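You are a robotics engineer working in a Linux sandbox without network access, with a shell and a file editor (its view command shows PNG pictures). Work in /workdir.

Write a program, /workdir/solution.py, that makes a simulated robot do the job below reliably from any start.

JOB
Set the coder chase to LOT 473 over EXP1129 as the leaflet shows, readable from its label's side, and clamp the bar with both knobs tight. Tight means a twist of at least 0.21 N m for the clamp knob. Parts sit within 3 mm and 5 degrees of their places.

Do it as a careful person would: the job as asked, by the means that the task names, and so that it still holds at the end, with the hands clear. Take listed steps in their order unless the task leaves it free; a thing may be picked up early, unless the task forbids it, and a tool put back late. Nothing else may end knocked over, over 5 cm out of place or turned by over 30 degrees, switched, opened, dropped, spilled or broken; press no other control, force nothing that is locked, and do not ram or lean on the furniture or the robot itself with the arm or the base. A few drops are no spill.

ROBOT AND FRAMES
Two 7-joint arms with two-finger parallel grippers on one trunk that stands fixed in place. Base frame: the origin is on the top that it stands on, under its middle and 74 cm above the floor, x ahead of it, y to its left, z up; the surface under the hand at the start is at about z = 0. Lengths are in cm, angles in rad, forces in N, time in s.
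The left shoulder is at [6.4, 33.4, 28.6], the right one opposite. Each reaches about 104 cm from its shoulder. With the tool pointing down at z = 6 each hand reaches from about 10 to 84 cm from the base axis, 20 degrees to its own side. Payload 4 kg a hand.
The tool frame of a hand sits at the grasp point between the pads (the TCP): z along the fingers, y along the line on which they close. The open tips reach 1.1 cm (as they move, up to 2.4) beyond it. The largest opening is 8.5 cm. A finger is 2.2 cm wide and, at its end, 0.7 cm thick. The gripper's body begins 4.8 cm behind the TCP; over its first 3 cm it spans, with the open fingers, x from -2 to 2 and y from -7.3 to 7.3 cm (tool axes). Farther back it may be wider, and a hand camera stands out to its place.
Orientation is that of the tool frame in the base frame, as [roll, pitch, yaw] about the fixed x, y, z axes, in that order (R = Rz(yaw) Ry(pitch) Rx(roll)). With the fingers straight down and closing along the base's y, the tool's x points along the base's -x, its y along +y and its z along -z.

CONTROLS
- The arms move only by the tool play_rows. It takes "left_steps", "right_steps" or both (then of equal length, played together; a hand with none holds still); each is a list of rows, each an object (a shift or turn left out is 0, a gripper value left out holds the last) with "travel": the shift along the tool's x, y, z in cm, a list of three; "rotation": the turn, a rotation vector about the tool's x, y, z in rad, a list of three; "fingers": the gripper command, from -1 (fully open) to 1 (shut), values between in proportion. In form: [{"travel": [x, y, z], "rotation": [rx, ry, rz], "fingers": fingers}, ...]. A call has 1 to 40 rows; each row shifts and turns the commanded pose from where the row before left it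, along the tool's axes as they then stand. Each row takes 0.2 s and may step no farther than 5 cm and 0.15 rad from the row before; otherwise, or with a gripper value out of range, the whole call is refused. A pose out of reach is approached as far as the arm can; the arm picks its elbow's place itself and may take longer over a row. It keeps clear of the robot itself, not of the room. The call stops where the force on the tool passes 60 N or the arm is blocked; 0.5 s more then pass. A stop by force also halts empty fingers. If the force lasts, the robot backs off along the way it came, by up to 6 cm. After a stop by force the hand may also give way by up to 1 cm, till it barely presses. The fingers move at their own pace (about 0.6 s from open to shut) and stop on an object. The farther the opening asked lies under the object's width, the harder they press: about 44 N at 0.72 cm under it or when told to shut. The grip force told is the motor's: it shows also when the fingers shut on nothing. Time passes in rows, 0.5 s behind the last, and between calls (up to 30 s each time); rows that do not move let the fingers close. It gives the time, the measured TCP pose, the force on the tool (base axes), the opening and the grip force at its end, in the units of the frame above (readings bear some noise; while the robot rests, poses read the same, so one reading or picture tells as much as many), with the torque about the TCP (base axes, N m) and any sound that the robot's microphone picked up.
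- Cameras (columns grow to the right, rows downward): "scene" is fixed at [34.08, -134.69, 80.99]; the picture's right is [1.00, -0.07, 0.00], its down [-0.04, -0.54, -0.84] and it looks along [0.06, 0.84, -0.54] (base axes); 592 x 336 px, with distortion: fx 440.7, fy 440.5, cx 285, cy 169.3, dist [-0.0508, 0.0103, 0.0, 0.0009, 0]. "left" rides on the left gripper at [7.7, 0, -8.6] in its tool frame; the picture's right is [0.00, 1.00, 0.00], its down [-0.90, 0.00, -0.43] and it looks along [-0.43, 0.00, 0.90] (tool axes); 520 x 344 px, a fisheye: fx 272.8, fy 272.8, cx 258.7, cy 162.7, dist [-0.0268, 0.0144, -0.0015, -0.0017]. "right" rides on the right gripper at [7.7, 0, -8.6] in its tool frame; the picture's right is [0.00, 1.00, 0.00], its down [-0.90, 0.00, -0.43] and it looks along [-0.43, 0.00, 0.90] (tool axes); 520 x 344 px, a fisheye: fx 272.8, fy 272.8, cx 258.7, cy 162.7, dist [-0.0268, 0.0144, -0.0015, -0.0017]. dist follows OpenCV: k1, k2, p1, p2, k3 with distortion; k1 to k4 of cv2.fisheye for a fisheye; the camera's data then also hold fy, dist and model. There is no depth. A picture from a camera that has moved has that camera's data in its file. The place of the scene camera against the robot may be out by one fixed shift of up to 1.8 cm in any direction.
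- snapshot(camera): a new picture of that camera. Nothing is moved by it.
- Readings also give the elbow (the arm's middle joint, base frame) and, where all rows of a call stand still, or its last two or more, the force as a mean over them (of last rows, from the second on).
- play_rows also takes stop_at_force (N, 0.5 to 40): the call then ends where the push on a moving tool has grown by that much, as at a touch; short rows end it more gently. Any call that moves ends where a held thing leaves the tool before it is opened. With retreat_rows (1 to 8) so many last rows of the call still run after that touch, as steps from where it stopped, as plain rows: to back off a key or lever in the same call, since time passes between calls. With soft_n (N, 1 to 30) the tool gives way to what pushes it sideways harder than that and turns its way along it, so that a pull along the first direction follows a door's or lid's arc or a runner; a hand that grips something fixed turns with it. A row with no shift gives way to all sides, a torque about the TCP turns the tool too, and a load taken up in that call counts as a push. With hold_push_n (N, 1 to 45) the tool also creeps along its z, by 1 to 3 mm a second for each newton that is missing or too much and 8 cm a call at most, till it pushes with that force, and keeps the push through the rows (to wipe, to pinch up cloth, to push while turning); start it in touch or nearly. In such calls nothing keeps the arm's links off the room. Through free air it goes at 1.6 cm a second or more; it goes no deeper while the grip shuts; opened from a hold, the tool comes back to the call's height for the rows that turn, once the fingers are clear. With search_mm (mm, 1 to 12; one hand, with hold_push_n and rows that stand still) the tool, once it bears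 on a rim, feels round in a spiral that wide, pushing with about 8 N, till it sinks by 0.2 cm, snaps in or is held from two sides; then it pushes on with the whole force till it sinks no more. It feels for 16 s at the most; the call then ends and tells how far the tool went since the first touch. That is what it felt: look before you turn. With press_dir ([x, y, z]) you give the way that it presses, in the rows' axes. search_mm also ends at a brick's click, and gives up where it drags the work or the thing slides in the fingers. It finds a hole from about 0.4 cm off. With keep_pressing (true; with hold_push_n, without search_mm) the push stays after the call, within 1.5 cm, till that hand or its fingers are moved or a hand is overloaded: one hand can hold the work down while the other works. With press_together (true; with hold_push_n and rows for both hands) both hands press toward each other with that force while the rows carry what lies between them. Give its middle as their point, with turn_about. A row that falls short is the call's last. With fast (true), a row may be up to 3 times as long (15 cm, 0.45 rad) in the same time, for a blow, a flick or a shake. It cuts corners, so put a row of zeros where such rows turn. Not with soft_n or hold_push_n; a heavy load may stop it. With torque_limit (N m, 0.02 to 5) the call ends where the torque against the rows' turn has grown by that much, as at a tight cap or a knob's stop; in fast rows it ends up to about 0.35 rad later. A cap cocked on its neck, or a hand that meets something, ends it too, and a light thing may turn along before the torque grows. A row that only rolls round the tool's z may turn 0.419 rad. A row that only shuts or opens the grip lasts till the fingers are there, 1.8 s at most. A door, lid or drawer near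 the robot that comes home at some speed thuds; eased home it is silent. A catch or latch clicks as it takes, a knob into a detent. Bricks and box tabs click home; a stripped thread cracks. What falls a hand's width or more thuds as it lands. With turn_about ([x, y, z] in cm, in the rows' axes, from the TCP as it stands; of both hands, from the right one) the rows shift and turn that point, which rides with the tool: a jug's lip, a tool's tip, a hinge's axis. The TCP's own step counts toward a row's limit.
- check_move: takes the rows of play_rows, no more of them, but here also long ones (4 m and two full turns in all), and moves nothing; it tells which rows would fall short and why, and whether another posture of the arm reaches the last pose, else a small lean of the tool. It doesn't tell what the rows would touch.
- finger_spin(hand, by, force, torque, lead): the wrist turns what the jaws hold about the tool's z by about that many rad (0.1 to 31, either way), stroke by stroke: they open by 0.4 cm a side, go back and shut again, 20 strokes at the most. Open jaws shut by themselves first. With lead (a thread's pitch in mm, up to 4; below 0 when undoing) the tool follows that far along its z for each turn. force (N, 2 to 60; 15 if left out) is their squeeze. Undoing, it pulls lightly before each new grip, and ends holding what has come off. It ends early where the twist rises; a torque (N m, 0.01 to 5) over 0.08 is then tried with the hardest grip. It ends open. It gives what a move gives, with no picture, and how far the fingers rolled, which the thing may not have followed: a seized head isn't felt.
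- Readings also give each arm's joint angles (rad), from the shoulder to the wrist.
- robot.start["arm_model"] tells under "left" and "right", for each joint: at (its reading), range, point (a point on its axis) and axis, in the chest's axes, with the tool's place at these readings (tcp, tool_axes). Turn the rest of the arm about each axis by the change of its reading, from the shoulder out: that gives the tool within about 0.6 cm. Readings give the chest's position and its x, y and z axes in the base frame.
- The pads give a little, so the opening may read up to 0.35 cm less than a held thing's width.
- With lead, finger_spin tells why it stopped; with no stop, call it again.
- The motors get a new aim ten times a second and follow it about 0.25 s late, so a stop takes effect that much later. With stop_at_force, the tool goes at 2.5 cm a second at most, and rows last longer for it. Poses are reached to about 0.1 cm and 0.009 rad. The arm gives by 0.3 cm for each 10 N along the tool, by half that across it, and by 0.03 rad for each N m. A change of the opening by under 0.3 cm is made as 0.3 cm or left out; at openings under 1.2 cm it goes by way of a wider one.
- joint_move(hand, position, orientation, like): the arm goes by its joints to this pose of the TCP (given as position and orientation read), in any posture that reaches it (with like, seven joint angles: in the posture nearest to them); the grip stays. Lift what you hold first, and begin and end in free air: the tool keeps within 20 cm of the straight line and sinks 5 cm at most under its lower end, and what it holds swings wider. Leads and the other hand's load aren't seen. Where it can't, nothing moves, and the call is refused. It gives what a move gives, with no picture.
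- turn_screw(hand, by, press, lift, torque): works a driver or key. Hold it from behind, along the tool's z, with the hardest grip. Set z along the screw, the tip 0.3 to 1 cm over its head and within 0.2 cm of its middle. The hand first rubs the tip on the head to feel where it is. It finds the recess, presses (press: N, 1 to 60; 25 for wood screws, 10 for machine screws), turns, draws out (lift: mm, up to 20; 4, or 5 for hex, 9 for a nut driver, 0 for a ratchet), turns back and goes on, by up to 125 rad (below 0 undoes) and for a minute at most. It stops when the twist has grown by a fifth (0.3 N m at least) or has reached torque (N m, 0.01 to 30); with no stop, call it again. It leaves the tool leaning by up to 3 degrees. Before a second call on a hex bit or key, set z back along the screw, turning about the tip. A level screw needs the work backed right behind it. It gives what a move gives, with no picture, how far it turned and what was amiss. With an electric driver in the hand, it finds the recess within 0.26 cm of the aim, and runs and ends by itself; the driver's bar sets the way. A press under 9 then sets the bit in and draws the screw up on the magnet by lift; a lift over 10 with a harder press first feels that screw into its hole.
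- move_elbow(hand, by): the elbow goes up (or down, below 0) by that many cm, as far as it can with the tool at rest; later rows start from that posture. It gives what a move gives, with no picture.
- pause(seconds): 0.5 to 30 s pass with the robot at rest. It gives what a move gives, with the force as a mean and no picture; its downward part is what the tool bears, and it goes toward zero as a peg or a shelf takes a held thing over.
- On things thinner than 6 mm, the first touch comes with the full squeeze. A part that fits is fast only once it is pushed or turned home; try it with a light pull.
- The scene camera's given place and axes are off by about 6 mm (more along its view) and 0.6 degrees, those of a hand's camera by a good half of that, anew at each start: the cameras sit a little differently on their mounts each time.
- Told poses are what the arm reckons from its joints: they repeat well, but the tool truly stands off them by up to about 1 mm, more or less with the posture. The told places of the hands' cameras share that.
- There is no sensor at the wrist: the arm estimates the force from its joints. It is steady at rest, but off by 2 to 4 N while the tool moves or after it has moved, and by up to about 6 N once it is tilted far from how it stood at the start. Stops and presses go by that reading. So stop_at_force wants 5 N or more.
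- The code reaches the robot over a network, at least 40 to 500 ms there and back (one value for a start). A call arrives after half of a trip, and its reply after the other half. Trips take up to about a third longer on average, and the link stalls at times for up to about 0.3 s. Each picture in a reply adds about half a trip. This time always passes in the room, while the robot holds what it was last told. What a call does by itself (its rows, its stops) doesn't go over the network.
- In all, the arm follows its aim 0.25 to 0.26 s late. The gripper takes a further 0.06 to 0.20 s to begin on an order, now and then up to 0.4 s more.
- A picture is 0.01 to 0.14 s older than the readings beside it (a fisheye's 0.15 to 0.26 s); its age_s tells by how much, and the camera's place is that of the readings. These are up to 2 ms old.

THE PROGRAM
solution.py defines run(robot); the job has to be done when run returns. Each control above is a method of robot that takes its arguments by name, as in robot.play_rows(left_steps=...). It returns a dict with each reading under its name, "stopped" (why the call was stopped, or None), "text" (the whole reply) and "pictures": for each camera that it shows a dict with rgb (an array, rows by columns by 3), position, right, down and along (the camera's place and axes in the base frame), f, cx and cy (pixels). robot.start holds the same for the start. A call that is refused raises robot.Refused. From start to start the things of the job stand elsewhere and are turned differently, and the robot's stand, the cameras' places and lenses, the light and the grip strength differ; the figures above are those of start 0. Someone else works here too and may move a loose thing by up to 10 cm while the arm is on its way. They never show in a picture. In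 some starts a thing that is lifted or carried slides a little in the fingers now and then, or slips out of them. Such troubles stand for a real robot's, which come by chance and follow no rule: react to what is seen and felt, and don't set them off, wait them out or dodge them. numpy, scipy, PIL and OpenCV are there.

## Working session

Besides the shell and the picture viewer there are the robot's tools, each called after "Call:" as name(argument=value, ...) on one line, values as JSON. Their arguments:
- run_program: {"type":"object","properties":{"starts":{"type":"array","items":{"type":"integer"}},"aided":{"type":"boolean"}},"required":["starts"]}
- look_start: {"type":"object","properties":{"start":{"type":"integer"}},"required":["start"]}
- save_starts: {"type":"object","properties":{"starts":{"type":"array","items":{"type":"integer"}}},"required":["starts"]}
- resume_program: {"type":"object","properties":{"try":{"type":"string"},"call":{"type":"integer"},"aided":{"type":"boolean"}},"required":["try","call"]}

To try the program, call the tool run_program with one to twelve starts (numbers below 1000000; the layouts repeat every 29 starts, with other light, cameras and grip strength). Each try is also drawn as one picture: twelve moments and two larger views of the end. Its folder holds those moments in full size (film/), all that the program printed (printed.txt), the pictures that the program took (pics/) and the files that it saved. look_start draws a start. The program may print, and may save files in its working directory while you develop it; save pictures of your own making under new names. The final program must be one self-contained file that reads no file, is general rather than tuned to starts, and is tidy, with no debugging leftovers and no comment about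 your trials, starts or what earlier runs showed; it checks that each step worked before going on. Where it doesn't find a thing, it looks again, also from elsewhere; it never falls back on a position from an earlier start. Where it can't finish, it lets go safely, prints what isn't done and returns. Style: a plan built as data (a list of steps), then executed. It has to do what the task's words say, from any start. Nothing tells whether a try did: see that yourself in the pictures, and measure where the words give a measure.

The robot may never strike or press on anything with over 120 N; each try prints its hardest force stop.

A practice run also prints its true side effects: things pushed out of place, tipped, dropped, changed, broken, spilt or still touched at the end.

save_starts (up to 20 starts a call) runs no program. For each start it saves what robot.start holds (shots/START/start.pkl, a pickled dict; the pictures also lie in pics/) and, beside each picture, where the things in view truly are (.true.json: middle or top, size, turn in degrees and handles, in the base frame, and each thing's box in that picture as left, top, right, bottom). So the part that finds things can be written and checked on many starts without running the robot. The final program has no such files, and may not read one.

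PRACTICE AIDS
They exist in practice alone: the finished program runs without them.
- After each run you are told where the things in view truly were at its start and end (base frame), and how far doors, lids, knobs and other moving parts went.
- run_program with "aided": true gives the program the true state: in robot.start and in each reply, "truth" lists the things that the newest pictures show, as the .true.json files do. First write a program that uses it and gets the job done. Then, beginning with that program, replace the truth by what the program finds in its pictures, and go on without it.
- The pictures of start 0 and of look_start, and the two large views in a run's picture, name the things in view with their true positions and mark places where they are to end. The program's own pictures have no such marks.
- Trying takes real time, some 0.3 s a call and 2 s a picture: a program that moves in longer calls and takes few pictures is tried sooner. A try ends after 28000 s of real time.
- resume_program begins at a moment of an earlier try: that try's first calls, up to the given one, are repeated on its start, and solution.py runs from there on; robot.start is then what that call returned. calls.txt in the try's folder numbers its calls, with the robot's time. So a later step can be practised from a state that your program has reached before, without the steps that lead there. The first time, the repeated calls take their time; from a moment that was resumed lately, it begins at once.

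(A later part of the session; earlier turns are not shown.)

Call:
run_program(starts=[152,153,154,155,156,157,158,159,160,161])

```text
start 152: the program ran to its end; ended at 1631 s after 870 calls; force stops 0; side effects: none; picture: runs/054_start152/film.png
truly, at the start (base frame, cm): coder chase middle [36.3, -26.7, 3.4], turned -46.0 degrees; letter l type block middle [25.8, -36.0, 1.9], turned 159.0 degrees; letter o type block middle [31.3, -40.9, 1.9], turned 67.0 degrees; letter t type block middle [36.7, -42.3, 1.9], turned -57.0 degrees; four type block middle [23.5, 2.6, 1.9], turned 142.0 degrees; seven type block middle [59.4, -28.9, 1.9], turned 91.0 degrees; three type block middle [9.7, 1.0, 1.9], turned -146.0 degrees; letter e type block middle [39.1, -53.5, 1.9], turned 153.0 degrees; letter x type block middle [6.5, -11.2, 1.9], turned -53.0 degrees; letter p type block middle [28.8, -49.2, 1.9], turned 88.0 degrees; one type block middle [27.9, -1.1, 1.9], turned 176.0 degrees; one type block middle [51.8, -64.2, 1.9], turned -103.0 degrees; two type block middle [58.0, -21.0, 1.9], turned 144.0 degrees; nine type block middle [63.1, -53.1, 1.9], turned -80.0 degrees; clamp bar middle [44.7, -20.7, 0.5], turned -46.0 degrees; clamp knob middle [41.5, -8.8, 1.0], turned -15.0 degrees
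truly, at the end (base frame, cm): coder chase middle [36.3, -26.7, 3.4], turned -46.0 degrees; letter l type block middle [33.5, -20.0, 2.3], turned -46.0 degrees; letter o type block middle [35.1, -21.6, 2.3], turned -46.0 degrees; letter t type block middle [36.6, -23.3, 2.3], turned -46.0 degrees; four type block middle [39.7, -26.5, 2.3], turned -46.0 degrees; seven type block middle [41.2, -28.1, 2.3], turned -46.0 degrees; three type block middle [42.8, -29.8, 2.3], turned -46.0 degrees; letter e type block middle [29.7, -23.6, 2.3], turned -47.0 degrees; letter x type block middle [31.3, -25.2, 2.3], turned -46.0 degrees; letter p type block middle [32.9, -26.9, 2.3], turned -47.0 degrees; one type block middle [36.0, -30.1, 2.3], turned -46.0 degrees; one type block middle [34.5, -28.5, 2.3], turned -46.0 degrees; two type block middle [37.6, -31.7, 2.3], turned -46.0 degrees; nine type block middle [39.1, -33.3, 2.3], turned -47.0 degrees; clamp bar middle [36.3, -26.7, 4.7], turned -46.0 degrees; clamp knob middle [29.2, -19.3, 6.1], turned -57.0 degrees
set T in line 1: the type T slipped out of the fingers
set 3 in line 1: the type 3 was not gripped
The chase is set and clamped.

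start 153: the program ran to its end; ended at 1625 s after 881 calls; force stops 0; side effects: none; picture: runs/054_start153/film.png
truly, at the start (base frame, cm): coder chase middle [35.7, -26.5, 3.4], turned -45.0 degrees; letter l type block middle [58.8, -53.6, 1.9], turned -57.0 degrees; letter o type block middle [9.4, -2.3, 1.9], turned -176.0 degrees; letter t type block middle [36.2, -52.3, 1.9], turned 114.0 degrees; four type block middle [19.1, 5.5, 1.9], turned -49.0 degrees; seven type block middle [39.1, -42.7, 1.9], turned 29.0 degrees; three type block middle [38.8, -16.4, 1.9], turned 27.0 degrees; letter e type block middle [32.6, -39.8, 1.9], turned -10.0 degrees; letter x type block middle [33.9, -11.2, 1.9], turned -157.0 degrees; letter p type block middle [45.8, -16.6, 1.9], turned -124.0 degrees; one type block middle [38.6, -5.5, 1.9], turned 170.0 degrees; one type block middle [46.2, -24.7, 1.9], turned 17.0 degrees; two type block middle [37.2, 2.1, 1.9], turned -152.0 degrees; nine type block middle [46.9, -51.6, 1.9], turned 155.0 degrees; clamp bar middle [58.5, -26.5, 0.5], turned -54.0 degrees; clamp knob middle [6.8, -20.2, 1.0], turned -44.0 degrees
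truly, at the end (base frame, cm): coder chase middle [35.7, -26.5, 3.4], turned -45.0 degrees; letter l type block middle [32.8, -19.9, 2.3], turned -46.0 degrees; letter o type block middle [34.4, -21.5, 2.3], turned -45.0 degrees; letter t type block middle [36.0, -23.1, 2.3], turned -46.0 degrees; four type block middle [39.1, -26.3, 2.3], turned -45.0 degrees; seven type block middle [40.8, -27.9, 2.3], turned -45.0 degrees; three type block middle [42.3, -29.5, 2.3], turned -46.0 degrees; letter e type block middle [29.1, -23.6, 2.3], turned -45.0 degrees; letter x type block middle [30.7, -25.1, 2.3], turned -45.0 degrees; letter p type block middle [32.3, -26.8, 2.3], turned -45.0 degrees; one type block middle [35.4, -30.0, 2.3], turned -46.0 degrees; one type block middle [33.9, -28.4, 2.3], turned -45.0 degrees; two type block middle [37.0, -31.5, 2.3], turned -45.0 degrees; nine type block middle [38.6, -33.2, 2.3], turned -45.0 degrees; clamp bar middle [35.7, -26.5, 4.7], turned -45.0 degrees; clamp knob middle [28.5, -19.3, 6.1], turned -59.0 degrees
set T in line 1: the type T was not gripped
set T in line 1: the fallen block slipped out of the fingers
set 1 in line 2: the type 1 slipped out of the fingers
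The chase is set and clamped.

start 154: the program ran to its end; ended at 1569 s after 865 calls; force stops 0; side effects: none; picture: runs/054_start154/film.png
truly, at the start (base frame, cm): coder chase middle [21.2, 3.7, 3.4], turned -91.0 degrees; letter l type block middle [7.0, -22.2, 1.9], turned -51.0 degrees; letter o type block middle [12.0, 25.1, 1.9], turned 123.0 degrees; letter t type block middle [7.5, 4.1, 1.9], turned 176.0 degrees; four type block middle [22.5, 20.0, 1.9], turned -65.0 degrees; seven type block middle [32.1, -14.2, 1.9], turned 105.0 degrees; three type block middle [33.9, 34.2, 1.9], turned 138.0 degrees; letter e type block middle [7.6, -16.2, 1.9], turned 92.0 degrees; letter x type block middle [29.5, 19.4, 1.9], turned -177.0 degrees; letter p type block middle [39.8, -13.1, 1.9], turned -149.0 degrees; one type block middle [14.8, 43.6, 1.9], turned 91.0 degrees; one type block middle [-0.3, -16.7, 1.9], turned -172.0 degrees; two type block middle [11.0, 15.7, 1.9], turned -166.0 degrees; nine type block middle [30.5, -33.4, 1.9], turned 141.0 degrees; clamp bar middle [35.2, 3.4, 0.5], turned 66.0 degrees; clamp knob middle [2.6, 20.8, 1.0], turned 18.0 degrees
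truly, at the end (base frame, cm): coder chase middle [21.2, 3.7, 3.4], turned -91.0 degrees; letter l type block middle [23.9, 10.4, 2.3], turned -91.0 degrees; letter o type block middle [23.9, 8.2, 2.3], turned -91.0 degrees; letter t type block middle [23.9, 6.0, 2.3], turned -90.0 degrees; four type block middle [23.8, 1.4, 2.3], turned -91.0 degrees; seven type block middle [23.7, -0.8, 2.3], turned -91.0 degrees; three type block middle [23.7, -3.1, 2.3], turned -91.0 degrees; letter e type block middle [18.7, 10.5, 2.3], turned -91.0 degrees; letter x type block middle [18.7, 8.2, 2.3], turned -91.0 degrees; letter p type block middle [18.6, 6.0, 2.3], turned -91.0 degrees; one type block middle [18.6, 3.8, 2.3], turned -91.0 degrees; one type block middle [18.6, 1.5, 2.3], turned -91.0 degrees; two type block middle [18.5, -0.7, 2.3], turned -91.0 degrees; nine type block middle [18.6, -3.0, 2.3], turned -91.0 degrees; clamp bar middle [21.3, 3.7, 4.7], turned 89.0 degrees; clamp knob middle [21.1, -6.5, 6.1], turned -12.0 degrees
set 2 in line 2: the type 2 was not gripped
The chase is set and clamped.

start 155: the program ran to its end; ended at 1584 s after 835 calls; force stops 0; side effects: none; picture: runs/054_start155/film.png
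truly, at the start (base frame, cm): coder chase middle [31.1, -30.4, 3.4], turned 167.0 degrees; letter l type block middle [36.6, -50.0, 1.9], turned 60.0 degrees; letter o type block middle [8.6, -14.8, 1.9], turned -63.0 degrees; letter t type block middle [60.2, -24.7, 1.9], turned 25.0 degrees; four type block middle [37.4, -5.1, 1.9], turned 128.0 degrees; seven type block middle [73.8, -26.1, 1.9], turned 163.0 degrees; three type block middle [29.8, -4.8, 1.9], turned -95.0 degrees; letter e type block middle [63.7, -32.0, 1.9], turned -59.0 degrees; letter x type block middle [25.0, 4.7, 1.9], turned 56.0 degrees; letter p type block middle [40.4, -52.6, 1.9], turned 143.0 degrees; one type block middle [22.4, 0.0, 1.9], turned -30.0 degrees; one type block middle [47.5, -58.1, 1.9], turned 151.0 degrees; two type block middle [33.4, 2.6, 1.9], turned 154.0 degrees; nine type block middle [49.3, -28.8, 1.9], turned 142.0 degrees; clamp bar middle [40.1, -17.4, 0.5], turned -48.0 degrees; clamp knob middle [52.2, -20.5, 1.0], turned -60.0 degrees
truly, at the end (base frame, cm): coder chase middle [31.1, -30.3, 3.4], turned 167.0 degrees; letter l type block middle [37.1, -34.4, 2.3], turned 167.0 degrees; letter o type block middle [34.9, -33.9, 2.3], turned 167.0 degrees; letter t type block middle [32.7, -33.4, 2.3], turned 167.0 degrees; four type block middle [28.3, -32.3, 2.3], turned 167.0 degrees; seven type block middle [26.1, -31.8, 2.3], turned 168.0 degrees; three type block middle [24.0, -31.3, 2.3], turned 167.0 degrees; letter e type block middle [38.3, -29.3, 2.3], turned 167.0 degrees; letter x type block middle [36.1, -28.8, 2.3], turned 167.0 degrees; letter p type block middle [33.9, -28.3, 2.3], turned 167.0 degrees; one type block middle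 [31.7, -27.8, 2.3], turned 167.0 degrees; one type block middle [29.5, -27.2, 2.3], turned 167.0 degrees; two type block middle [27.3, -26.7, 2.3], turned 166.0 degrees; nine type block middle [25.1, -26.2, 2.3], turned 167.0 degrees; clamp bar middle [31.1, -30.3, 4.7], turned -13.0 degrees; clamp knob middle [41.0, -32.7, 6.1], turned -107.0 degrees
The chase is set and clamped.

start 156: the program ran to its end; ended at 1425 s after 823 calls; force stops 0; side effects: none; picture: runs/054_start156/film.png
truly, at the start (base frame, cm): coder chase middle [34.2, -25.5, 3.4], turned -48.0 degrees; letter l type block middle [24.3, -42.4, 1.9], turned -3.0 degrees; letter o type block middle [28.3, 5.7, 1.9], turned 128.0 degrees; letter t type block middle [69.1, -39.3, 1.9], turned -106.0 degrees; four type block middle [21.7, -31.4, 1.9], turned 170.0 degrees; seven type block middle [38.2, -51.8, 1.9], turned 48.0 degrees; three type block middle [13.7, -17.4, 1.9], turned 111.0 degrees; letter e type block middle [50.0, -61.8, 1.9], turned 55.0 degrees; letter x type block middle [38.7, -3.0, 1.9], turned 98.0 degrees; letter p type block middle [49.2, -54.6, 1.9], turned 108.0 degrees; one type block middle [29.8, -2.8, 1.9], turned -89.0 degrees; one type block middle [46.2, -22.8, 1.9], turned -9.0 degrees; two type block middle [24.1, -2.0, 1.9], turned 124.0 degrees; nine type block middle [59.3, -33.1, 1.9], turned 132.0 degrees; clamp bar middle [50.6, -17.5, 0.5], turned -44.0 degrees; clamp knob middle [33.2, -7.0, 1.0], turned 47.0 degrees
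truly, at the end (base frame, cm): coder chase middle [34.3, -25.5, 3.4], turned -48.0 degrees; letter l type block middle [31.6, -18.8, 2.3], turned -48.0 degrees; letter o type block middle [33.1, -20.5, 2.3], turned -48.0 degrees; letter t type block middle [34.7, -22.2, 2.3], turned -47.0 degrees; four type block middle [37.7, -25.5, 2.3], turned -48.0 degrees; seven type block middle [39.2, -27.2, 2.3], turned -48.0 degrees; three type block middle [40.7, -28.8, 2.3], turned -48.0 degrees; letter e type block middle [27.8, -22.3, 2.3], turned -48.0 degrees; letter x type block middle [29.3, -24.0, 2.3], turned -48.0 degrees; letter p type block middle [30.9, -25.6, 2.3], turned -48.0 degrees; one type block middle [32.3, -27.3, 2.3], turned -47.0 degrees; one type block middle [33.8, -29.0, 2.3], turned -48.0 degrees; two type block middle [35.4, -30.6, 2.3], turned -48.0 degrees; nine type block middle [36.8, -32.3, 2.3], turned -48.0 degrees; clamp bar middle [34.2, -25.5, 4.7], turned -48.0 degrees; clamp knob middle [41.1, -33.1, 6.1], turned -30.0 degrees
set 7 in line 1: the type 7 was not gripped
The chase is set and clamped.

start 157: the program ran to its end; ended at 1322 s after 772 calls; force stops 0; side effects: none; picture: runs/054_start157/film.png
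truly, at the start (base frame, cm): coder chase middle [20.7, 1.2, 3.4], turned -91.0 degrees; letter l type block middle [30.2, -21.4, 1.9], turned 31.0 degrees; letter o type block middle [8.9, 22.5, 1.9], turned -152.0 degrees; letter t type block middle [32.4, -33.9, 1.9], turned 176.0 degrees; four type block middle [18.9, 38.5, 1.9], turned 108.0 degrees; seven type block middle [9.6, 11.9, 1.9], turned 114.0 degrees; three type block middle [38.8, 20.5, 1.9], turned 50.0 degrees; letter e type block middle [39.2, -29.9, 1.9], turned -105.0 degrees; letter x type block middle [20.5, 16.8, 2.0], turned 129.0 degrees; letter p type block middle [24.7, -36.8, 1.9], turned -12.0 degrees; one type block middle [-2.3, 23.4, 1.9], turned 43.0 degrees; one type block middle [33.4, -28.4, 1.9], turned 12.0 degrees; two type block middle [33.6, 18.2, 1.9], turned 155.0 degrees; nine type block middle [33.3, -14.8, 1.9], turned -18.0 degrees; clamp bar middle [33.7, 0.5, 0.5], turned -78.0 degrees; clamp knob middle [31.0, 23.5, 1.0], turned 74.0 degrees
truly, at the end (base frame, cm): coder chase middle [20.8, 1.2, 3.4], turned -91.0 degrees; letter l type block middle [23.6, 7.8, 2.3], turned -92.0 degrees; letter o type block middle [23.5, 5.6, 2.3], turned -92.0 degrees; letter t type block middle [23.4, 3.4, 2.3], turned -91.0 degrees; four type block middle [23.3, -1.1, 2.3], turned -91.0 degrees; seven type block middle [23.3, -3.4, 2.3], turned -91.0 degrees; three type block middle [23.2, -5.6, 2.3], turned -91.0 degrees; letter e type block middle [18.4, 8.0, 2.3], turned -91.0 degrees; letter x type block middle [18.3, 5.8, 2.3], turned -91.0 degrees; letter p type block middle [18.2, 3.5, 2.3], turned -92.0 degrees; one type block middle [18.1, -1.0, 2.3], turned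 -91.0 degrees; one type block middle [18.2, 1.2, 2.3], turned -91.0 degrees; two type block middle [18.1, -3.3, 2.3], turned -92.0 degrees; nine type block middle [18.0, -5.5, 2.3], turned -92.0 degrees; clamp bar middle [20.8, 1.2, 4.7], turned -92.0 degrees; clamp knob middle [21.0, 11.4, 6.1], turned 40.0 degrees
The chase is set and clamped.

start 158: the program ran to its end; ended at 2086 s after 842 calls; force stops 0; side effects: none; picture: runs/054_start158/film.png
truly, at the start (base frame, cm): coder chase middle [28.3, -24.6, 3.4], turned -46.0 degrees; letter l type block middle [22.4, -43.1, 1.9], turned -119.0 degrees; letter o type block middle [25.4, -7.7, 1.9], turned 87.0 degrees; letter t type block middle [25.9, -54.2, 1.9], turned 91.0 degrees; four type block middle [13.2, 3.0, 1.9], turned 15.0 degrees; seven type block middle [54.3, -36.0, 1.9], turned 65.0 degrees; three type block middle [4.9, -22.1, 1.9], turned -151.0 degrees; letter e type block middle [34.6, -41.5, 1.9], turned -13.0 degrees; letter x type block middle [-0.9, -25.0, 1.9], turned -106.0 degrees; letter p type block middle [54.4, -28.2, 1.9], turned -21.0 degrees; one type block middle [20.2, -4.5, 1.9], turned 34.0 degrees; one type block middle [27.3, -38.0, 1.9], turned 41.0 degrees; two type block middle [17.4, -33.9, 1.9], turned 174.0 degrees; nine type block middle [47.2, -21.3, 1.9], turned 24.0 degrees; clamp bar middle [37.1, -20.1, 0.5], turned -42.0 degrees; clamp knob middle [10.0, -24.7, 1.0], turned 93.0 degrees
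truly, at the end (base frame, cm): coder chase middle [28.3, -24.6, 3.4], turned -46.0 degrees; letter x type block middle [23.3, -23.2, 2.3], turned -45.0 degrees; letter p type block middle [24.9, -24.8, 2.3], turned -46.0 degrees; one type block middle [28.0, -28.0, 2.3], turned -46.0 degrees; one type block middle [26.4, -26.4, 2.3], turned -46.0 degrees; two type block middle [29.5, -29.7, 2.3], turned -46.0 degrees; nine type block middle [31.1, -31.3, 2.3], turned -46.0 degrees; clamp bar middle [28.3, -24.6, 4.7], turned -46.0 degrees; clamp knob middle [9.4, -19.8, 1.5], turned 28.0 degrees; clamp knob middle [21.2, -17.3, 6.9], turned 56.0 degrees; leaflet middle [54.1, -8.5, 13.3], turned -45.0 degrees
set L in line 1: the chase is not where it was
set L in line 1: the chase is not where it was
set L in line 1: the chase is not where it was
set 2 in line 2: the type 2 has to be taken in another way
put a knob on the left stud: the knob slipped out of the fingers
put a knob on the right stud: the knob was not gripped
put a knob on the right stud: the knob was not gripped
put a knob on the right stud: the knob was not gripped
put a knob on the right stud: the knob is not where it was
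put a knob on the right stud: the knob is not where it was
put a knob on the right stud: the knob is not where it was
put a knob on the right stud: the knob is not in sight
put a knob on the right stud: the knob is not in sight
Not done: put a knob on the right stud; tighten the left knob; tighten the right knob; clear the hands

start 159: the program ran to its end; ended at 1371 s after 838 calls; force stops 0; side effects: none; picture: runs/054_start159/film.png
truly, at the start (base frame, cm): coder chase middle [28.5, -32.7, 3.4], turned -105.0 degrees; letter l type block middle [40.7, -45.1, 1.9], turned 126.0 degrees; letter o type block middle [27.7, -5.2, 1.9], turned 59.0 degrees; letter t type block middle [67.0, -55.7, 1.9], turned -79.0 degrees; four type block middle [1.8, -16.7, 1.9], turned -91.0 degrees; seven type block middle [49.5, -15.5, 1.9], turned -30.0 degrees; three type block middle [33.4, -1.6, 1.9], turned 89.0 degrees; letter e type block middle [65.0, -27.6, 1.9], turned 88.0 degrees; letter x type block middle [10.3, -17.0, 1.9], turned 5.0 degrees; letter p type block middle [52.5, -60.7, 1.9], turned -84.0 degrees; one type block middle [31.7, 3.8, 1.9], turned 148.0 degrees; one type block middle [54.9, -30.9, 1.9], turned -93.0 degrees; two type block middle [25.2, 9.5, 1.9], turned 126.0 degrees; nine type block middle [32.3, -52.7, 1.9], turned -74.0 degrees; clamp bar middle [43.0, -19.1, 0.5], turned 135.0 degrees; clamp knob middle [40.3, -6.3, 1.0], turned 173.0 degrees
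truly, at the end (base frame, cm): coder chase middle [28.4, -32.7, 3.4], turned -105.0 degrees; letter l type block middle [32.7, -26.8, 2.3], turned -105.0 degrees; letter o type block middle [32.1, -29.0, 2.3], turned -105.0 degrees; letter t type block middle [31.5, -31.2, 2.3], turned -105.0 degrees; four type block middle [30.4, -35.5, 2.3], turned -105.0 degrees; seven type block middle [29.7, -37.7, 2.3], turned -105.0 degrees; three type block middle [29.1, -39.8, 2.3], turned -105.0 degrees; letter e type block middle [27.7, -25.4, 2.3], turned -105.0 degrees; letter x type block middle [27.1, -27.7, 2.3], turned -106.0 degrees; letter p type block middle [26.5, -29.8, 2.3], turned -105.0 degrees; one type block middle [25.3, -34.1, 2.3], turned -106.0 degrees; one type block middle [25.9, -32.0, 2.3], turned -105.0 degrees; two type block middle [24.8, -36.3, 2.3], turned -105.0 degrees; nine type block middle [24.2, -38.5, 2.3], turned -105.0 degrees; clamp bar middle [28.4, -32.7, 4.7], turned -105.0 degrees; clamp knob middle [31.1, -22.8, 6.1], turned 124.0 degrees
The chase is set and clamped.

start 160: the program ran to its end; ended at 1819 s after 1026 calls; force stops 0; side effects: none; picture: runs/054_start160/film.png
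truly, at the start (base frame, cm): coder chase middle [35.7, -26.5, 3.4], turned -45.0 degrees; letter l type block middle [64.7, -52.5, 1.9], turned -32.0 degrees; letter o type block middle [22.8, 6.5, 1.9], turned 145.0 degrees; letter t type block middle [22.6, -33.2, 1.9], turned 27.0 degrees; four type block middle [33.0, -9.0, 1.9], turned 140.0 degrees; seven type block middle [40.3, -58.5, 1.9], turned -113.0 degrees; three type block middle [24.6, -3.9, 1.9], turned 165.0 degrees; letter e type block middle [32.2, -35.7, 1.9], turned 156.0 degrees; letter x type block middle [38.2, -4.2, 1.9], turned -29.0 degrees; letter p type block middle [69.5, -30.8, 1.9], turned 37.0 degrees; one type block middle [17.6, 1.4, 1.9], turned 55.0 degrees; one type block middle [67.5, -42.3, 1.9], turned 19.0 degrees; two type block middle [7.3, -23.0, 1.9], turned -175.0 degrees; nine type block middle [46.0, -53.9, 1.9], turned 145.0 degrees; clamp bar middle [47.3, -19.8, 0.5], turned 140.0 degrees; clamp knob middle [23.6, -27.5, 1.0], turned -29.0 degrees
truly, at the end (base frame, cm): coder chase middle [35.7, -26.5, 3.4], turned -45.0 degrees; letter l type block middle [32.7, -19.9, 2.3], turned -46.0 degrees; letter o type block middle [34.3, -21.5, 2.3], turned -45.0 degrees; letter t type block middle [35.9, -23.1, 2.3], turned -45.0 degrees; four type block middle [39.1, -26.3, 2.3], turned -45.0 degrees; seven type block middle [40.7, -27.9, 2.3], turned -45.0 degrees; three type block middle [42.3, -29.5, 2.3], turned -45.0 degrees; letter e type block middle [29.0, -23.6, 2.3], turned -45.0 degrees; letter x type block middle [30.7, -25.2, 2.3], turned -46.0 degrees; letter p type block middle [32.2, -26.8, 2.3], turned -45.0 degrees; one type block middle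 [35.4, -29.9, 2.3], turned -45.0 degrees; one type block middle [33.9, -28.4, 2.3], turned -45.0 degrees; two type block middle [37.1, -31.6, 2.3], turned -46.0 degrees; nine type block middle [38.6, -33.1, 2.3], turned -45.0 degrees; clamp bar middle [35.6, -26.5, 4.7], turned 135.0 degrees; clamp knob middle [28.5, -19.3, 6.1], turned -54.0 degrees
set 1 in line 2: the type 1 was not gripped
tighten the right knob: the knob sticks before it is down
The chase is set and clamped.

start 161: the program ran to its end; ended at 1386 s after 883 calls; force stops 0; side effects: none; picture: runs/054_start161/film.png
truly, at the start (base frame, cm): coder chase middle [30.0, 27.9, 3.4], turned -135.0 degrees; letter l type block middle [22.6, 37.7, 1.9], turned 136.0 degrees; letter o type block middle [24.7, 50.3, 1.9], turned 61.0 degrees; letter t type block middle [1.2, 12.6, 1.9], turned -162.0 degrees; four type block middle [59.9, 33.1, 1.9], turned -61.0 degrees; seven type block middle [11.3, -8.2, 1.9], turned 119.0 degrees; three type block middle [55.9, 59.4, 1.9], turned -8.0 degrees; letter e type block middle [33.1, 7.5, 1.9], turned 165.0 degrees; letter x type block middle [30.2, 43.8, 1.9], turned -69.0 degrees; letter p type block middle [31.7, -2.7, 1.9], turned -80.0 degrees; one type block middle [43.5, 62.1, 1.9], turned 128.0 degrees; one type block middle [33.2, 18.1, 1.9], turned -103.0 degrees; two type block middle [46.2, 30.8, 1.9], turned 43.0 degrees; nine type block middle [5.6, 24.6, 1.9], turned -148.0 degrees; clamp bar middle [47.5, 23.7, 0.5], turned -141.0 degrees; clamp knob middle [63.4, 39.8, 1.0], turned 136.0 degrees
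truly, at the end (base frame, cm): coder chase middle [30.1, 27.9, 3.4], turned -135.0 degrees; letter l type block middle [36.7, 30.9, 2.3], turned -135.0 degrees; letter o type block middle [35.1, 29.3, 2.3], turned -135.0 degrees; letter t type block middle [33.5, 27.7, 2.3], turned -134.0 degrees; four type block middle [30.2, 24.5, 2.3], turned -135.0 degrees; seven type block middle [28.7, 23.0, 2.3], turned -135.0 degrees; three type block middle [27.1, 21.3, 2.3], turned -135.0 degrees; letter e type block middle [33.0, 34.6, 2.3], turned -135.0 degrees; letter x type block middle [31.4, 33.0, 2.3], turned -134.0 degrees; letter p type block middle [29.9, 31.4, 2.3], turned -135.0 degrees; one type block middle [28.3, 29.8, 2.3], turned -135.0 degrees; one type block middle [26.6, 28.2, 2.3], turned -135.0 degrees; two type block middle [25.0, 26.6, 2.3], turned -135.0 degrees; nine type block middle [23.5, 25.0, 2.3], turned -135.0 degrees; clamp bar middle [30.1, 27.9, 4.7], turned -135.0 degrees; clamp knob middle [22.8, 20.7, 6.1], turned 59.0 degrees
set E in line 2: the type E was not gripped
The chase is set and clamped.
```

```bash
cd /workdir; ls runs/054_start158 runs/054_start158/film; ls runs/054_start158/pics | tail -60 | tr '\n' ' '; cat runs/054_start158/printed.txt | tail -5; ls -la --time-style=full-iso runs/ | grep 054_
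```

```text
runs/054_start158:
calls.txt
film
film.png
pics
printed.txt
solution.py

runs/054_start158/film:
00_0s.png
01_60s.png
02_122s.png
03_186s.png
04_306s.png
05_476s.png
06_735s.png
07_959s.png
08_1186s.png
09_1389s.png
10_1732s.png
11_2086s.png
780_left.json 780_left.png 785_right.json 785_right.png 788_right.json 788_right.png 793_left.json 793_left.png 798_right.json 798_right.png 802_left.json 802_left.png 806_left.json 806_left.png 810_right.json 810_right.png 815_left.json 815_left.png 818_left.json 818_left.png 823_left.json 823_left.png 826_left.json 826_left.png 829_left.json 829_left.png 831_left.json 831_left.png 838_right.json 838_right.png 845_left.json 845_left.png 851_left.json 851_left.png 859_right.json 859_right.png 861_right.json 861_right.png 867_left.json 867_left.png 869_left.json 869_left.png 872_left.json 872_left.png 876_right.json 876_right.png 880_right.json 880_right.png 885_left.json 885_left.png 888_left.json 888_left.png 891_left.json 891_left.png 895_left.json 895_left.png 901_right.json 901_right.png 903_right.json 903_right.png put a knob on the right stud: the knob is not where it was
put a knob on the right stud: the knob is not where it was
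put a knob on the right stud: the knob is not in sight
put a knob on the right stud: the knob is not in sight
Not done: put a knob on the right stud; tighten the left knob; tighten the right knob; clear the hands
drwxr-xr-x   4 agent agent 4096 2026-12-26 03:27:56.483309973 +0000 054_start152
drwxr-xr-x   4 agent agent 4096 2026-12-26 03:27:56.191309961 +0000 054_start153
drwxr-xr-x   4 agent agent 4096 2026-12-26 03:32:42.463322036 +0000 054_start154
drwxr-xr-x   4 agent agent 4096 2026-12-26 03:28:57.651312553 +0000 054_start155
drwxr-xr-x   4 agent agent 4096 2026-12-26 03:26:16.415305753 +0000 054_start156
drwxr-xr-x   4 agent agent 4096 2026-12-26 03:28:39.267311778 +0000 054_start157
drwxr-xr-x   4 agent agent 4096 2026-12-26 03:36:56.459332749 +0000 054_start158
drwxr-xr-x   4 agent agent 4096 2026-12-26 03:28:40.275311821 +0000 054_start159
drwxr-xr-x   4 agent agent 4096 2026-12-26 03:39:54.279340249 +0000 054_start160
drwxr-xr-x   4 agent agent 4096 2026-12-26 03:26:25.267306126 +0000 054_start161
```

View /workdir/runs/054_start158/film.png

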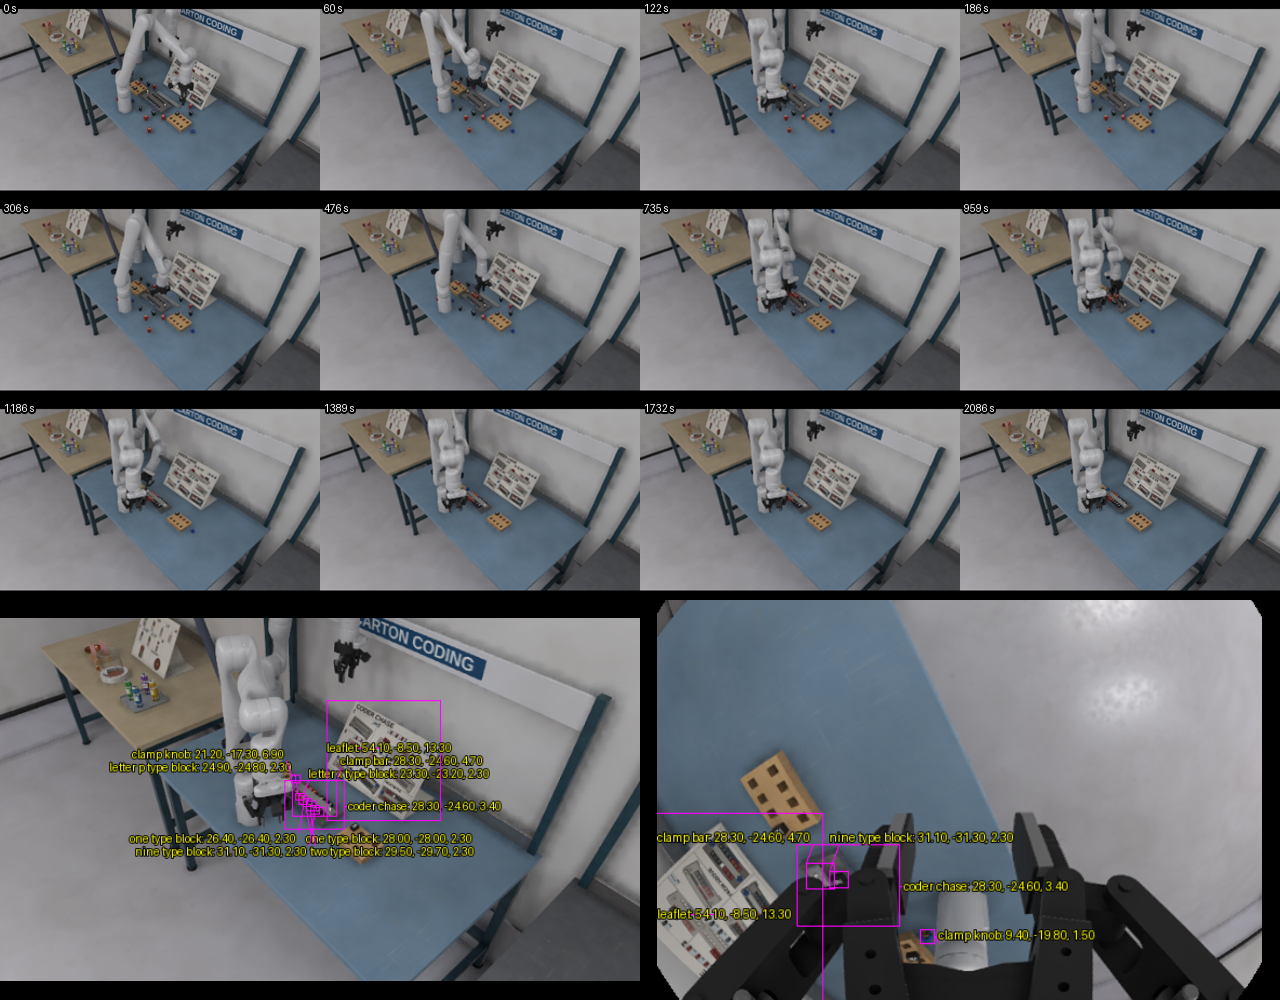

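View /workdir/runs/054_start160/film.png

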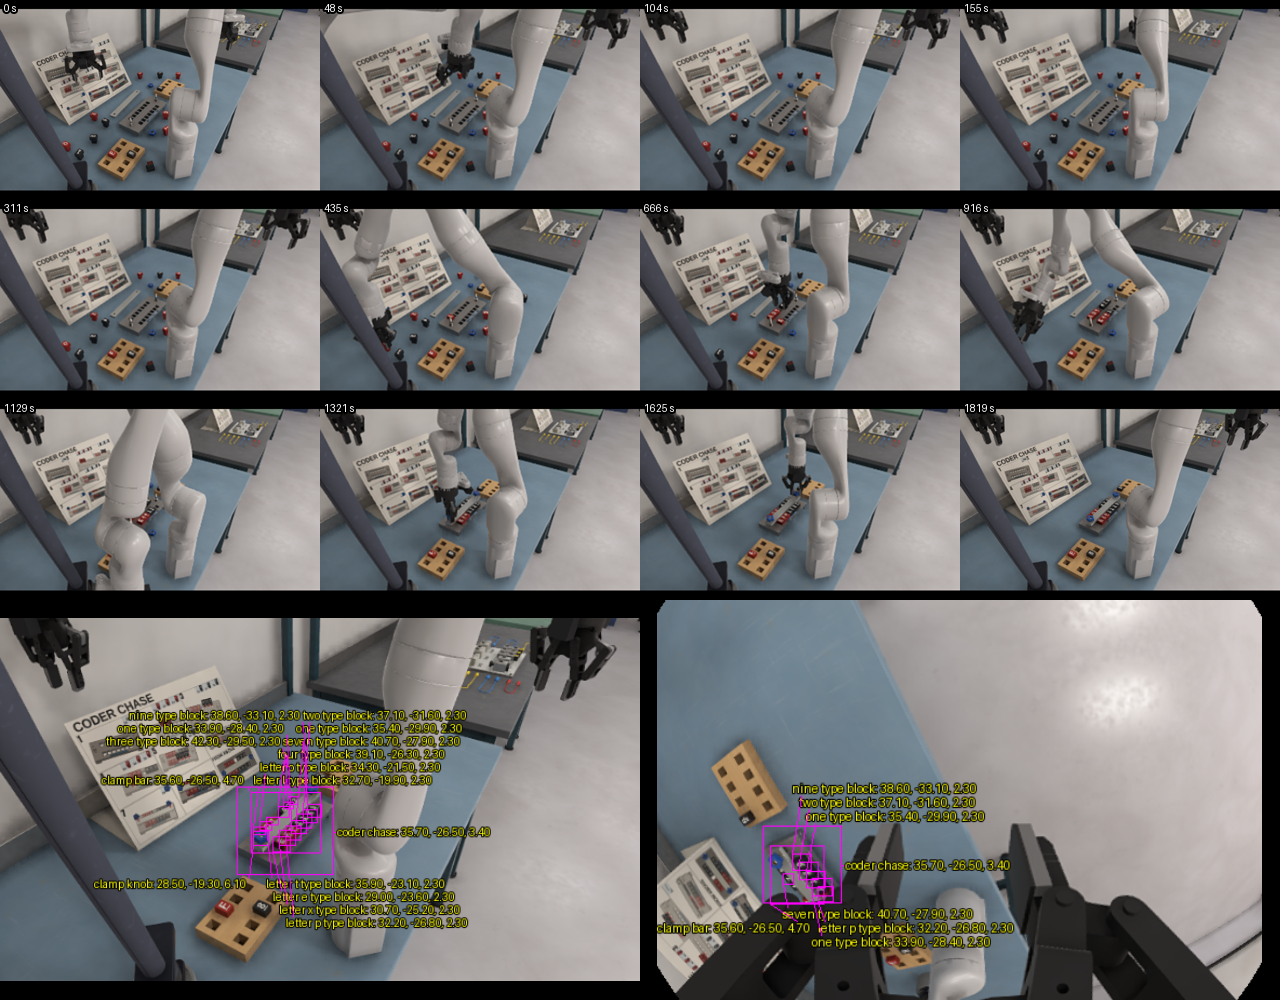

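```bash
cd /workdir; tail -150 runs/054_start160/calls.txt | cut -c1-200 | awk 'NR<=150' | head -150 | cut -c1-130; ls runs/054_start160/pics | sort -n | tail -16
```

```text
877 1600.7 s play_rows
878 1603.2 s play_rows
879 1604.2 s play_rows
880 1604.3 s check_move
881 1607.1 s play_rows
882 1608.8 s play_rows
883 1611.3 s play_rows
884 1612.3 s play_rows
885 1612.4 s check_move
886 1615.1 s play_rows
887 1616.6 s play_rows
888 1619.6 s play_rows
889 1620.6 s play_rows
890 1620.6 s check_move
891 1623.4 s play_rows
892 1625.2 s play_rows
893 1627.7 s play_rows
894 1628.7 s play_rows
895 1628.8 s check_move
896 1631.6 s play_rows
897 1632.7 s play_rows
898 1635.7 s play_rows
899 1637.1 s play_rows
900 1637.2 s check_move
901 1639.9 s play_rows
902 1641.1 s play_rows
903 1643.7 s play_rows
904 1644.7 s play_rows
905 1644.7 s check_move
906 1647.5 s play_rows
907 1649.2 s play_rows
908 1652.2 s play_rows
909 1653.1 s play_rows
910 1653.2 s check_move
911 1656.0 s play_rows
912 1657.7 s play_rows
913 1660.2 s play_rows
914 1661.2 s play_rows
915 1661.3 s check_move
916 1664.1 s play_rows
917 1665.2 s play_rows
918 1668.6 s play_rows
919 1669.6 s play_rows
920 1669.7 s check_move
921 1672.4 s play_rows
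922 1674.1 s play_rows
923 1677.5 s play_rows
924 1678.5 s play_rows
925 1678.5 s check_move
926 1681.3 s play_rows
927 1683.0 s play_rows
928 1685.6 s play_rows
929 1686.5 s play_rows
930 1686.6 s check_move
931 1689.4 s play_rows
932 1690.6 s play_rows
933 1693.1 s play_rows
934 1694.1 s play_rows
935 1694.2 s check_move
936 1696.9 s play_rows
937 1698.4 s play_rows
938 1702.2 s play_rows
939 1703.2 s play_rows
940 1703.2 s check_move
941 1706.0 s play_rows
942 1707.2 s play_rows
943 1710.6 s play_rows
944 1711.7 s play_rows
945 1711.8 s check_move
946 1714.6 s play_rows
947 1715.8 s play_rows
948 1718.3 s play_rows
949 1719.3 s play_rows
950 1719.4 s check_move
951 1722.2 s play_rows
952 1723.8 s play_rows
953 1726.4 s play_rows
954 1727.4 s play_rows
955 1727.5 s check_move
956 1730.2 s play_rows
957 1731.4 s play_rows
958 1734.0 s play_rows
959 1735.2 s play_rows
960 1735.2 s check_move
961 1738.0 s play_rows
962 1738.1 s check_move
963 1739.0 s play_rows
964 1740.2 s play_rows
965 1742.8 s play_rows
966 1743.8 s play_rows
967 1743.8 s check_move
968 1746.6 s play_rows
969 1747.8 s play_rows
970 1750.4 s play_rows
971 1751.3 s play_rows
972 1751.4 s check_move
973 1754.2 s play_rows
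974 1755.4 s play_rows
975 1757.9 s play_rows
976 1758.9 s play_rows
977 1759.0 s check_move
978 1761.8 s play_rows
979 1763.5 s play_rows
980 1766.0 s play_rows
981 1767.4 s play_rows
982 1767.5 s check_move
983 1770.2 s play_rows
984 1771.9 s play_rows
985 1774.5 s play_rows
986 1775.7 s play_rows
987 1775.7 s check_move
988 1778.5 s play_rows
989 1778.6 s check_move
990 1779.5 s play_rows
991 1781.2 s play_rows
992 1784.2 s play_rows
993 1785.2 s play_rows
994 1785.2 s check_move
995 1788.0 s play_rows
996 1789.5 s play_rows
997 1790.9 s play_rows
998 1792.1 s play_rows
999 1792.1 s check_move
1000 1793.5 s play_rows
1001 1794.7 s play_rows
1002 1795.5 s play_rows
1003 1796.2 s play_rows
1004 1797.0 s play_rows
1005 1798.0 s play_rows
1006 1798.0 s check_move
1007 1799.4 s play_rows
1008 1801.3 s play_rows
1009 1803.0 s play_rows
1010 1804.0 s play_rows
1011 1804.1 s check_move
1012 1805.5 s play_rows
1013 1807.2 s play_rows
1014 1807.9 s play_rows
1015 1808.7 s play_rows
1016 1809.5 s play_rows
1017 1810.2 s play_rows
1018 1811.0 s play_rows
1019 1812.0 s play_rows
1020 1812.0 s check_move
1021 1813.0 s play_rows
1022 1813.1 s check_move
1023 1814.7 s play_rows
1024 1814.7 s snapshot
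1025 1817.1 s joint_move
1026 1819.4 s joint_move
681_right.json
681_right.png
689_right.json
689_right.png
691_right.json
691_right.png
869_right.json
869_right.png
871_right.json
871_right.png
904_right.json
904_right.png
908_right.json
908_right.png
1084_right.json
1084_right.png
```

```bash
cd /workdir; cat tmp/v.py; grep -n "" runs/054_start158/calls.txt | sed -n '560,700p' | cut -c1-110 | grep -n "snapshot\|stop\|left the\|slip" | head -50
```

```text
exec(open('/workdir/dev/load.py').read())
# tmp/v.py run:n,n,n ...
ims=[]
for a in sys.argv[1:]:
    r,ns=a.split(':');st,rec=load_rec(r)
    for n in map(int,ns.split(',')):
        while rec[n-1][0]!='snapshot': n+=1
        im=cv2.resize(list(unpack(rec[n-1][2])['pictures'].values())[0]['rgb'][...,::-1].copy(),(416,275),interpolation=cv2.INTER_AREA);cv2.putText(im,f'{r[-2:]}:{n}',(4,14),0,.5,(0,255,255),1);ims.append(im)
while len(ims)%3: ims.append(ims[0]*0)
cv2.imwrite('/workdir/tmp/a.png',np.vstack([np.hstack(ims[i:i+3]) for i in range(0,len(ims),3)]))
6:565:565 1279.1 s snapshot
11:570:570 1288.1 s snapshot
18:577:577 1300.3 s snapshot
21:580:580 1312.0 s snapshot
26:585:585 1320.3 s snapshot
34:593:593 1330.1 s snapshot
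37:596:596 1344.4 s snapshot
42:601:601 1352.8 s snapshot
49:608:608 1363.2 s snapshot
53:612:612 1380.9 s snapshot
56:615:615 1389.7 s snapshot
61:620:620 1397.3 s snapshot
63:622:622 1406.7 s snapshot
67:626:626 1414.8 s snapshot
70:629:629 1424.7 s snapshot
74:633:633 1437.5 s snapshot
79:638:638 1448.7 s snapshot
82:641:641 1458.7 s snapshot
86:645:645 1474.4 s snapshot
90:649:649 1485.3 s snapshot
92:651:651 1493.7 s snapshot
96:655:655 1507.0 s snapshot
100:659:659 1517.8 s snapshot
102:661:661 1523.9 s snapshot
105:664:664 1530.3 s snapshot
110:669:669 1544.0 s snapshot
114:673:673 1558.5 s snapshot
117:676:676 1564.9 s snapshot
120:679:679 1571.2 s snapshot
122:681:681 1575.2 s snapshot
124:683:683 1580.3 s snapshot
127:686:686 1590.9 s snapshot
132:691:691 1602.7 s snapshot
137:696:696 1616.1 s snapshot
```

```bash
cd /workdir; cat > tmp/m.py <<'EOF'
import sys,glob,cv2,numpy as np,os
run=sys.argv[1]; ns=sys.argv[2].split(',')
ims=[]
for n in ns:
    f=glob.glob(f'runs/{run}/pics/{n}_*.png')[0]
    im=cv2.resize(cv2.imread(f),(416,275),interpolation=cv2.INTER_AREA);cv2.putText(im,os.path.basename(f),(4,14),0,.5,(0,255,255),1);ims.append(im)
while len(ims)%3: ims.append(ims[0]*0)
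cv2.imwrite(sys.argv[3] if len(sys.argv)>3 else 'tmp/a.png',np.vstack([np.hstack(ims[i:i+3]) for i in range(0,len(ims),3)]))
EOF
ls runs/054_start158/pics/*.png | xargs -n1 basename | sort -n | awk -F_ '$1>490 && $1<720' | tr '\n' ' '; echo; grep snapshot runs/054_start158/calls.txt | awk '$1>470 && $1<600' | tr '\n' ';'; echo; sed -n '665,880p' runs/054_start160/calls.txt | awk '{printf "%s:%s:%s ", $1,$2,substr($4,1,1)}'; python3 tmp/m.py 054_start160 689,691,869,871,904,908,1084
```

```text
492_left.png 497_left.png 502_left.png 506_left.png 514_left.png 519_left.png 525_left.png 532_left.png 537_left.png 542_left.png 546_left.png 554_left.png 557_left.png 562_left.png 566_left.png 573_left.png 579_left.png 584_left.png 594_right.png 599_right.png 604_right.png 612_right.png 614_right.png 620_left.png 625_left.png 632_left.png 635_left.png 641_left.png 649_left.png 652_left.png 657_left.png 664_left.png 668_left.png 672_left.png 677_left.png 679_left.png 683_left.png 686_left.png 690_right.png 695_left.png 698_left.png 703_left.png 707_left.png 709_left.png 713_right.png 717_left.png 719_left.png 
473 1070.7 s snapshot;480 1079.4 s snapshot;485 1098.5 s snapshot;490 1106.8 s snapshot;494 1113.7 s snapshot;501 1122.6 s snapshot;504 1127.7 s snapshot;509 1135.8 s snapshot;513 1140.3 s snapshot;520 1149.7 s snapshot;525 1192.4 s snapshot;530 1200.6 s snapshot;540 1226.3 s snapshot;545 1233.9 s snapshot;550 1241.8 s snapshot;557 1250.7 s snapshot;559 1253.6 s snapshot;565 1279.1 s snapshot;570 1288.1 s snapshot;577 1300.3 s snapshot;580 1312.0 s snapshot;585 1320.3 s snapshot;593 1330.1 s snapshot;596 1344.4 s snapshot;
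665:1300.1:p 666:1301.3:p 667:1303.9:p 668:1304.9:p 669:1304.9:c 670:1307.7:p 671:1308.7:p 672:1312.1:p 673:1313.2:p 674:1313.3:c 675:1316.1:p 676:1317.2:p 677:1319.8:p 678:1320.8:p 679:1320.9:c 680:1323.7:p 681:1324.8:p 682:1327.8:p 683:1328.8:p 684:1328.8:c 685:1331.6:p 686:1333.3:p 687:1335.9:p 688:1336.8:p 689:1336.9:c 690:1339.7:p 691:1339.8:c 692:1340.7:p 693:1341.9:p 694:1344.5:p 695:1345.5:p 696:1345.5:c 697:1348.3:p 698:1349.8:p 699:1352.3:p 700:1353.3:p 701:1353.4:c 702:1356.2:p 703:1357.3:p 704:1360.7:p 705:1361.7:p 706:1361.8:c 707:1364.5:p 708:1365.5:p 709:1368.1:p 710:1369.0:p 711:1369.1:c 712:1371.9:p 713:1373.4:p 714:1376.8:p 715:1377.9:p 716:1378.0:c 717:1380.8:p 718:1381.9:p 719:1384.5:p 720:1385.5:p 721:1385.5:c 722:1388.3:p 723:1389.3:p 724:1391.9:p 725:1393.0:p 726:1393.1:c 727:1395.9:p 728:1397.1:p 729:1400.8:p 730:1401.8:p 731:1401.9:c 732:1404.7:p 733:1405.6:p 734:1409.0:p 735:1410.0:p 736:1410.0:c 737:1412.8:p 738:1413.8:p 739:1416.8:p 740:1417.7:p 741:1417.8:c 742:1420.6:p 743:1421.8:p 744:1424.3:p 745:1425.3:p 746:1425.4:c 747:1428.1:p 748:1429.8:p 749:1432.4:p 750:1433.4:p 751:1433.5:c 752:1436.2:p 753:1437.4:p 754:1440.8:p 755:1441.7:p 756:1441.8:c 757:1444.6:p 758:1445.8:p 759:1448.3:p 760:1449.3:p 761:1449.4:c 762:1452.2:p 763:1453.8:p 764:1456.4:p 765:1457.6:p 766:1457.7:c 767:1460.4:p 768:1461.9:p 769:1464.5:p 770:1465.5:p 771:1465.5:c 772:1468.3:p 773:1468.4:c 774:1469.3:p 775:1470.5:p 776:1473.1:p 777:1474.1:p 778:1474.1:c 779:1476.9:p 780:1477.9:p 781:1480.5:p 782:1481.5:p 783:1481.5:c 784:1484.3:p 785:1486.0:p 786:1488.8:p 787:1489.9:p 788:1490.0:c 789:1492.8:p 790:1494.0:p 791:1496.5:p 792:1497.5:p 793:1497.6:c 794:1500.4:p 795:1501.5:p 796:1504.1:p 797:1505.1:p 798:1505.2:c 799:1507.9:p 800:1509.6:p 801:1511.5:p 802:1512.4:p 803:1512.5:c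 804:1514.3:p 805:1515.2:p 806:1516.0:p 807:1516.8:p 808:1517.8:p 809:1517.8:c 810:1519.2:p 811:1519.3:c 812:1520.8:p 813:1520.9:s 814:1523.9:j 815:1524.0:s 816:1524.4:c 817:1525.6:p 818:1527.3:p 819:1527.3:c 820:1529.1:p 821:1530.1:p 822:1534.1:p 823:1535.1:p 824:1535.1:c 825:1537.9:p 826:1539.6:p 827:1540.4:p 828:1541.2:p 829:1542.0:p 830:1542.7:p 831:1543.6:p 832:1544.4:p 833:1545.2:p 834:1545.9:p 835:1546.7:p 836:1547.5:p 837:1548.5:p 838:1548.5:c 839:1551.3:p 840:1552.8:p 841:1555.4:p 842:1556.3:p 843:1556.4:c 844:1558.2:p 845:1558.3:c 846:1559.8:p 847:1559.9:s 848:1560.7:p 849:1561.5:p 850:1562.8:j 851:1562.9:s 852:1563.3:c 853:1564.5:p 854:1566.2:p 855:1566.2:c 856:1568.0:p 857:1569.0:p 858:1571.6:p 859:1572.7:p 860:1572.8:c 861:1575.6:p 862:1577.3:p 863:1580.0:p 864:1581.0:p 865:1581.1:c 866:1583.8:p 867:1585.5:p 868:1588.1:p 869:1589.1:p 870:1589.1:c 871:1591.9:p 872:1592.9:p 873:1595.5:p 874:1596.6:p 875:1596.7:c 876:1599.5:p 877:1600.7:p 878:1603.2:p 879:1604.2:p 880:1604.3:c 
```

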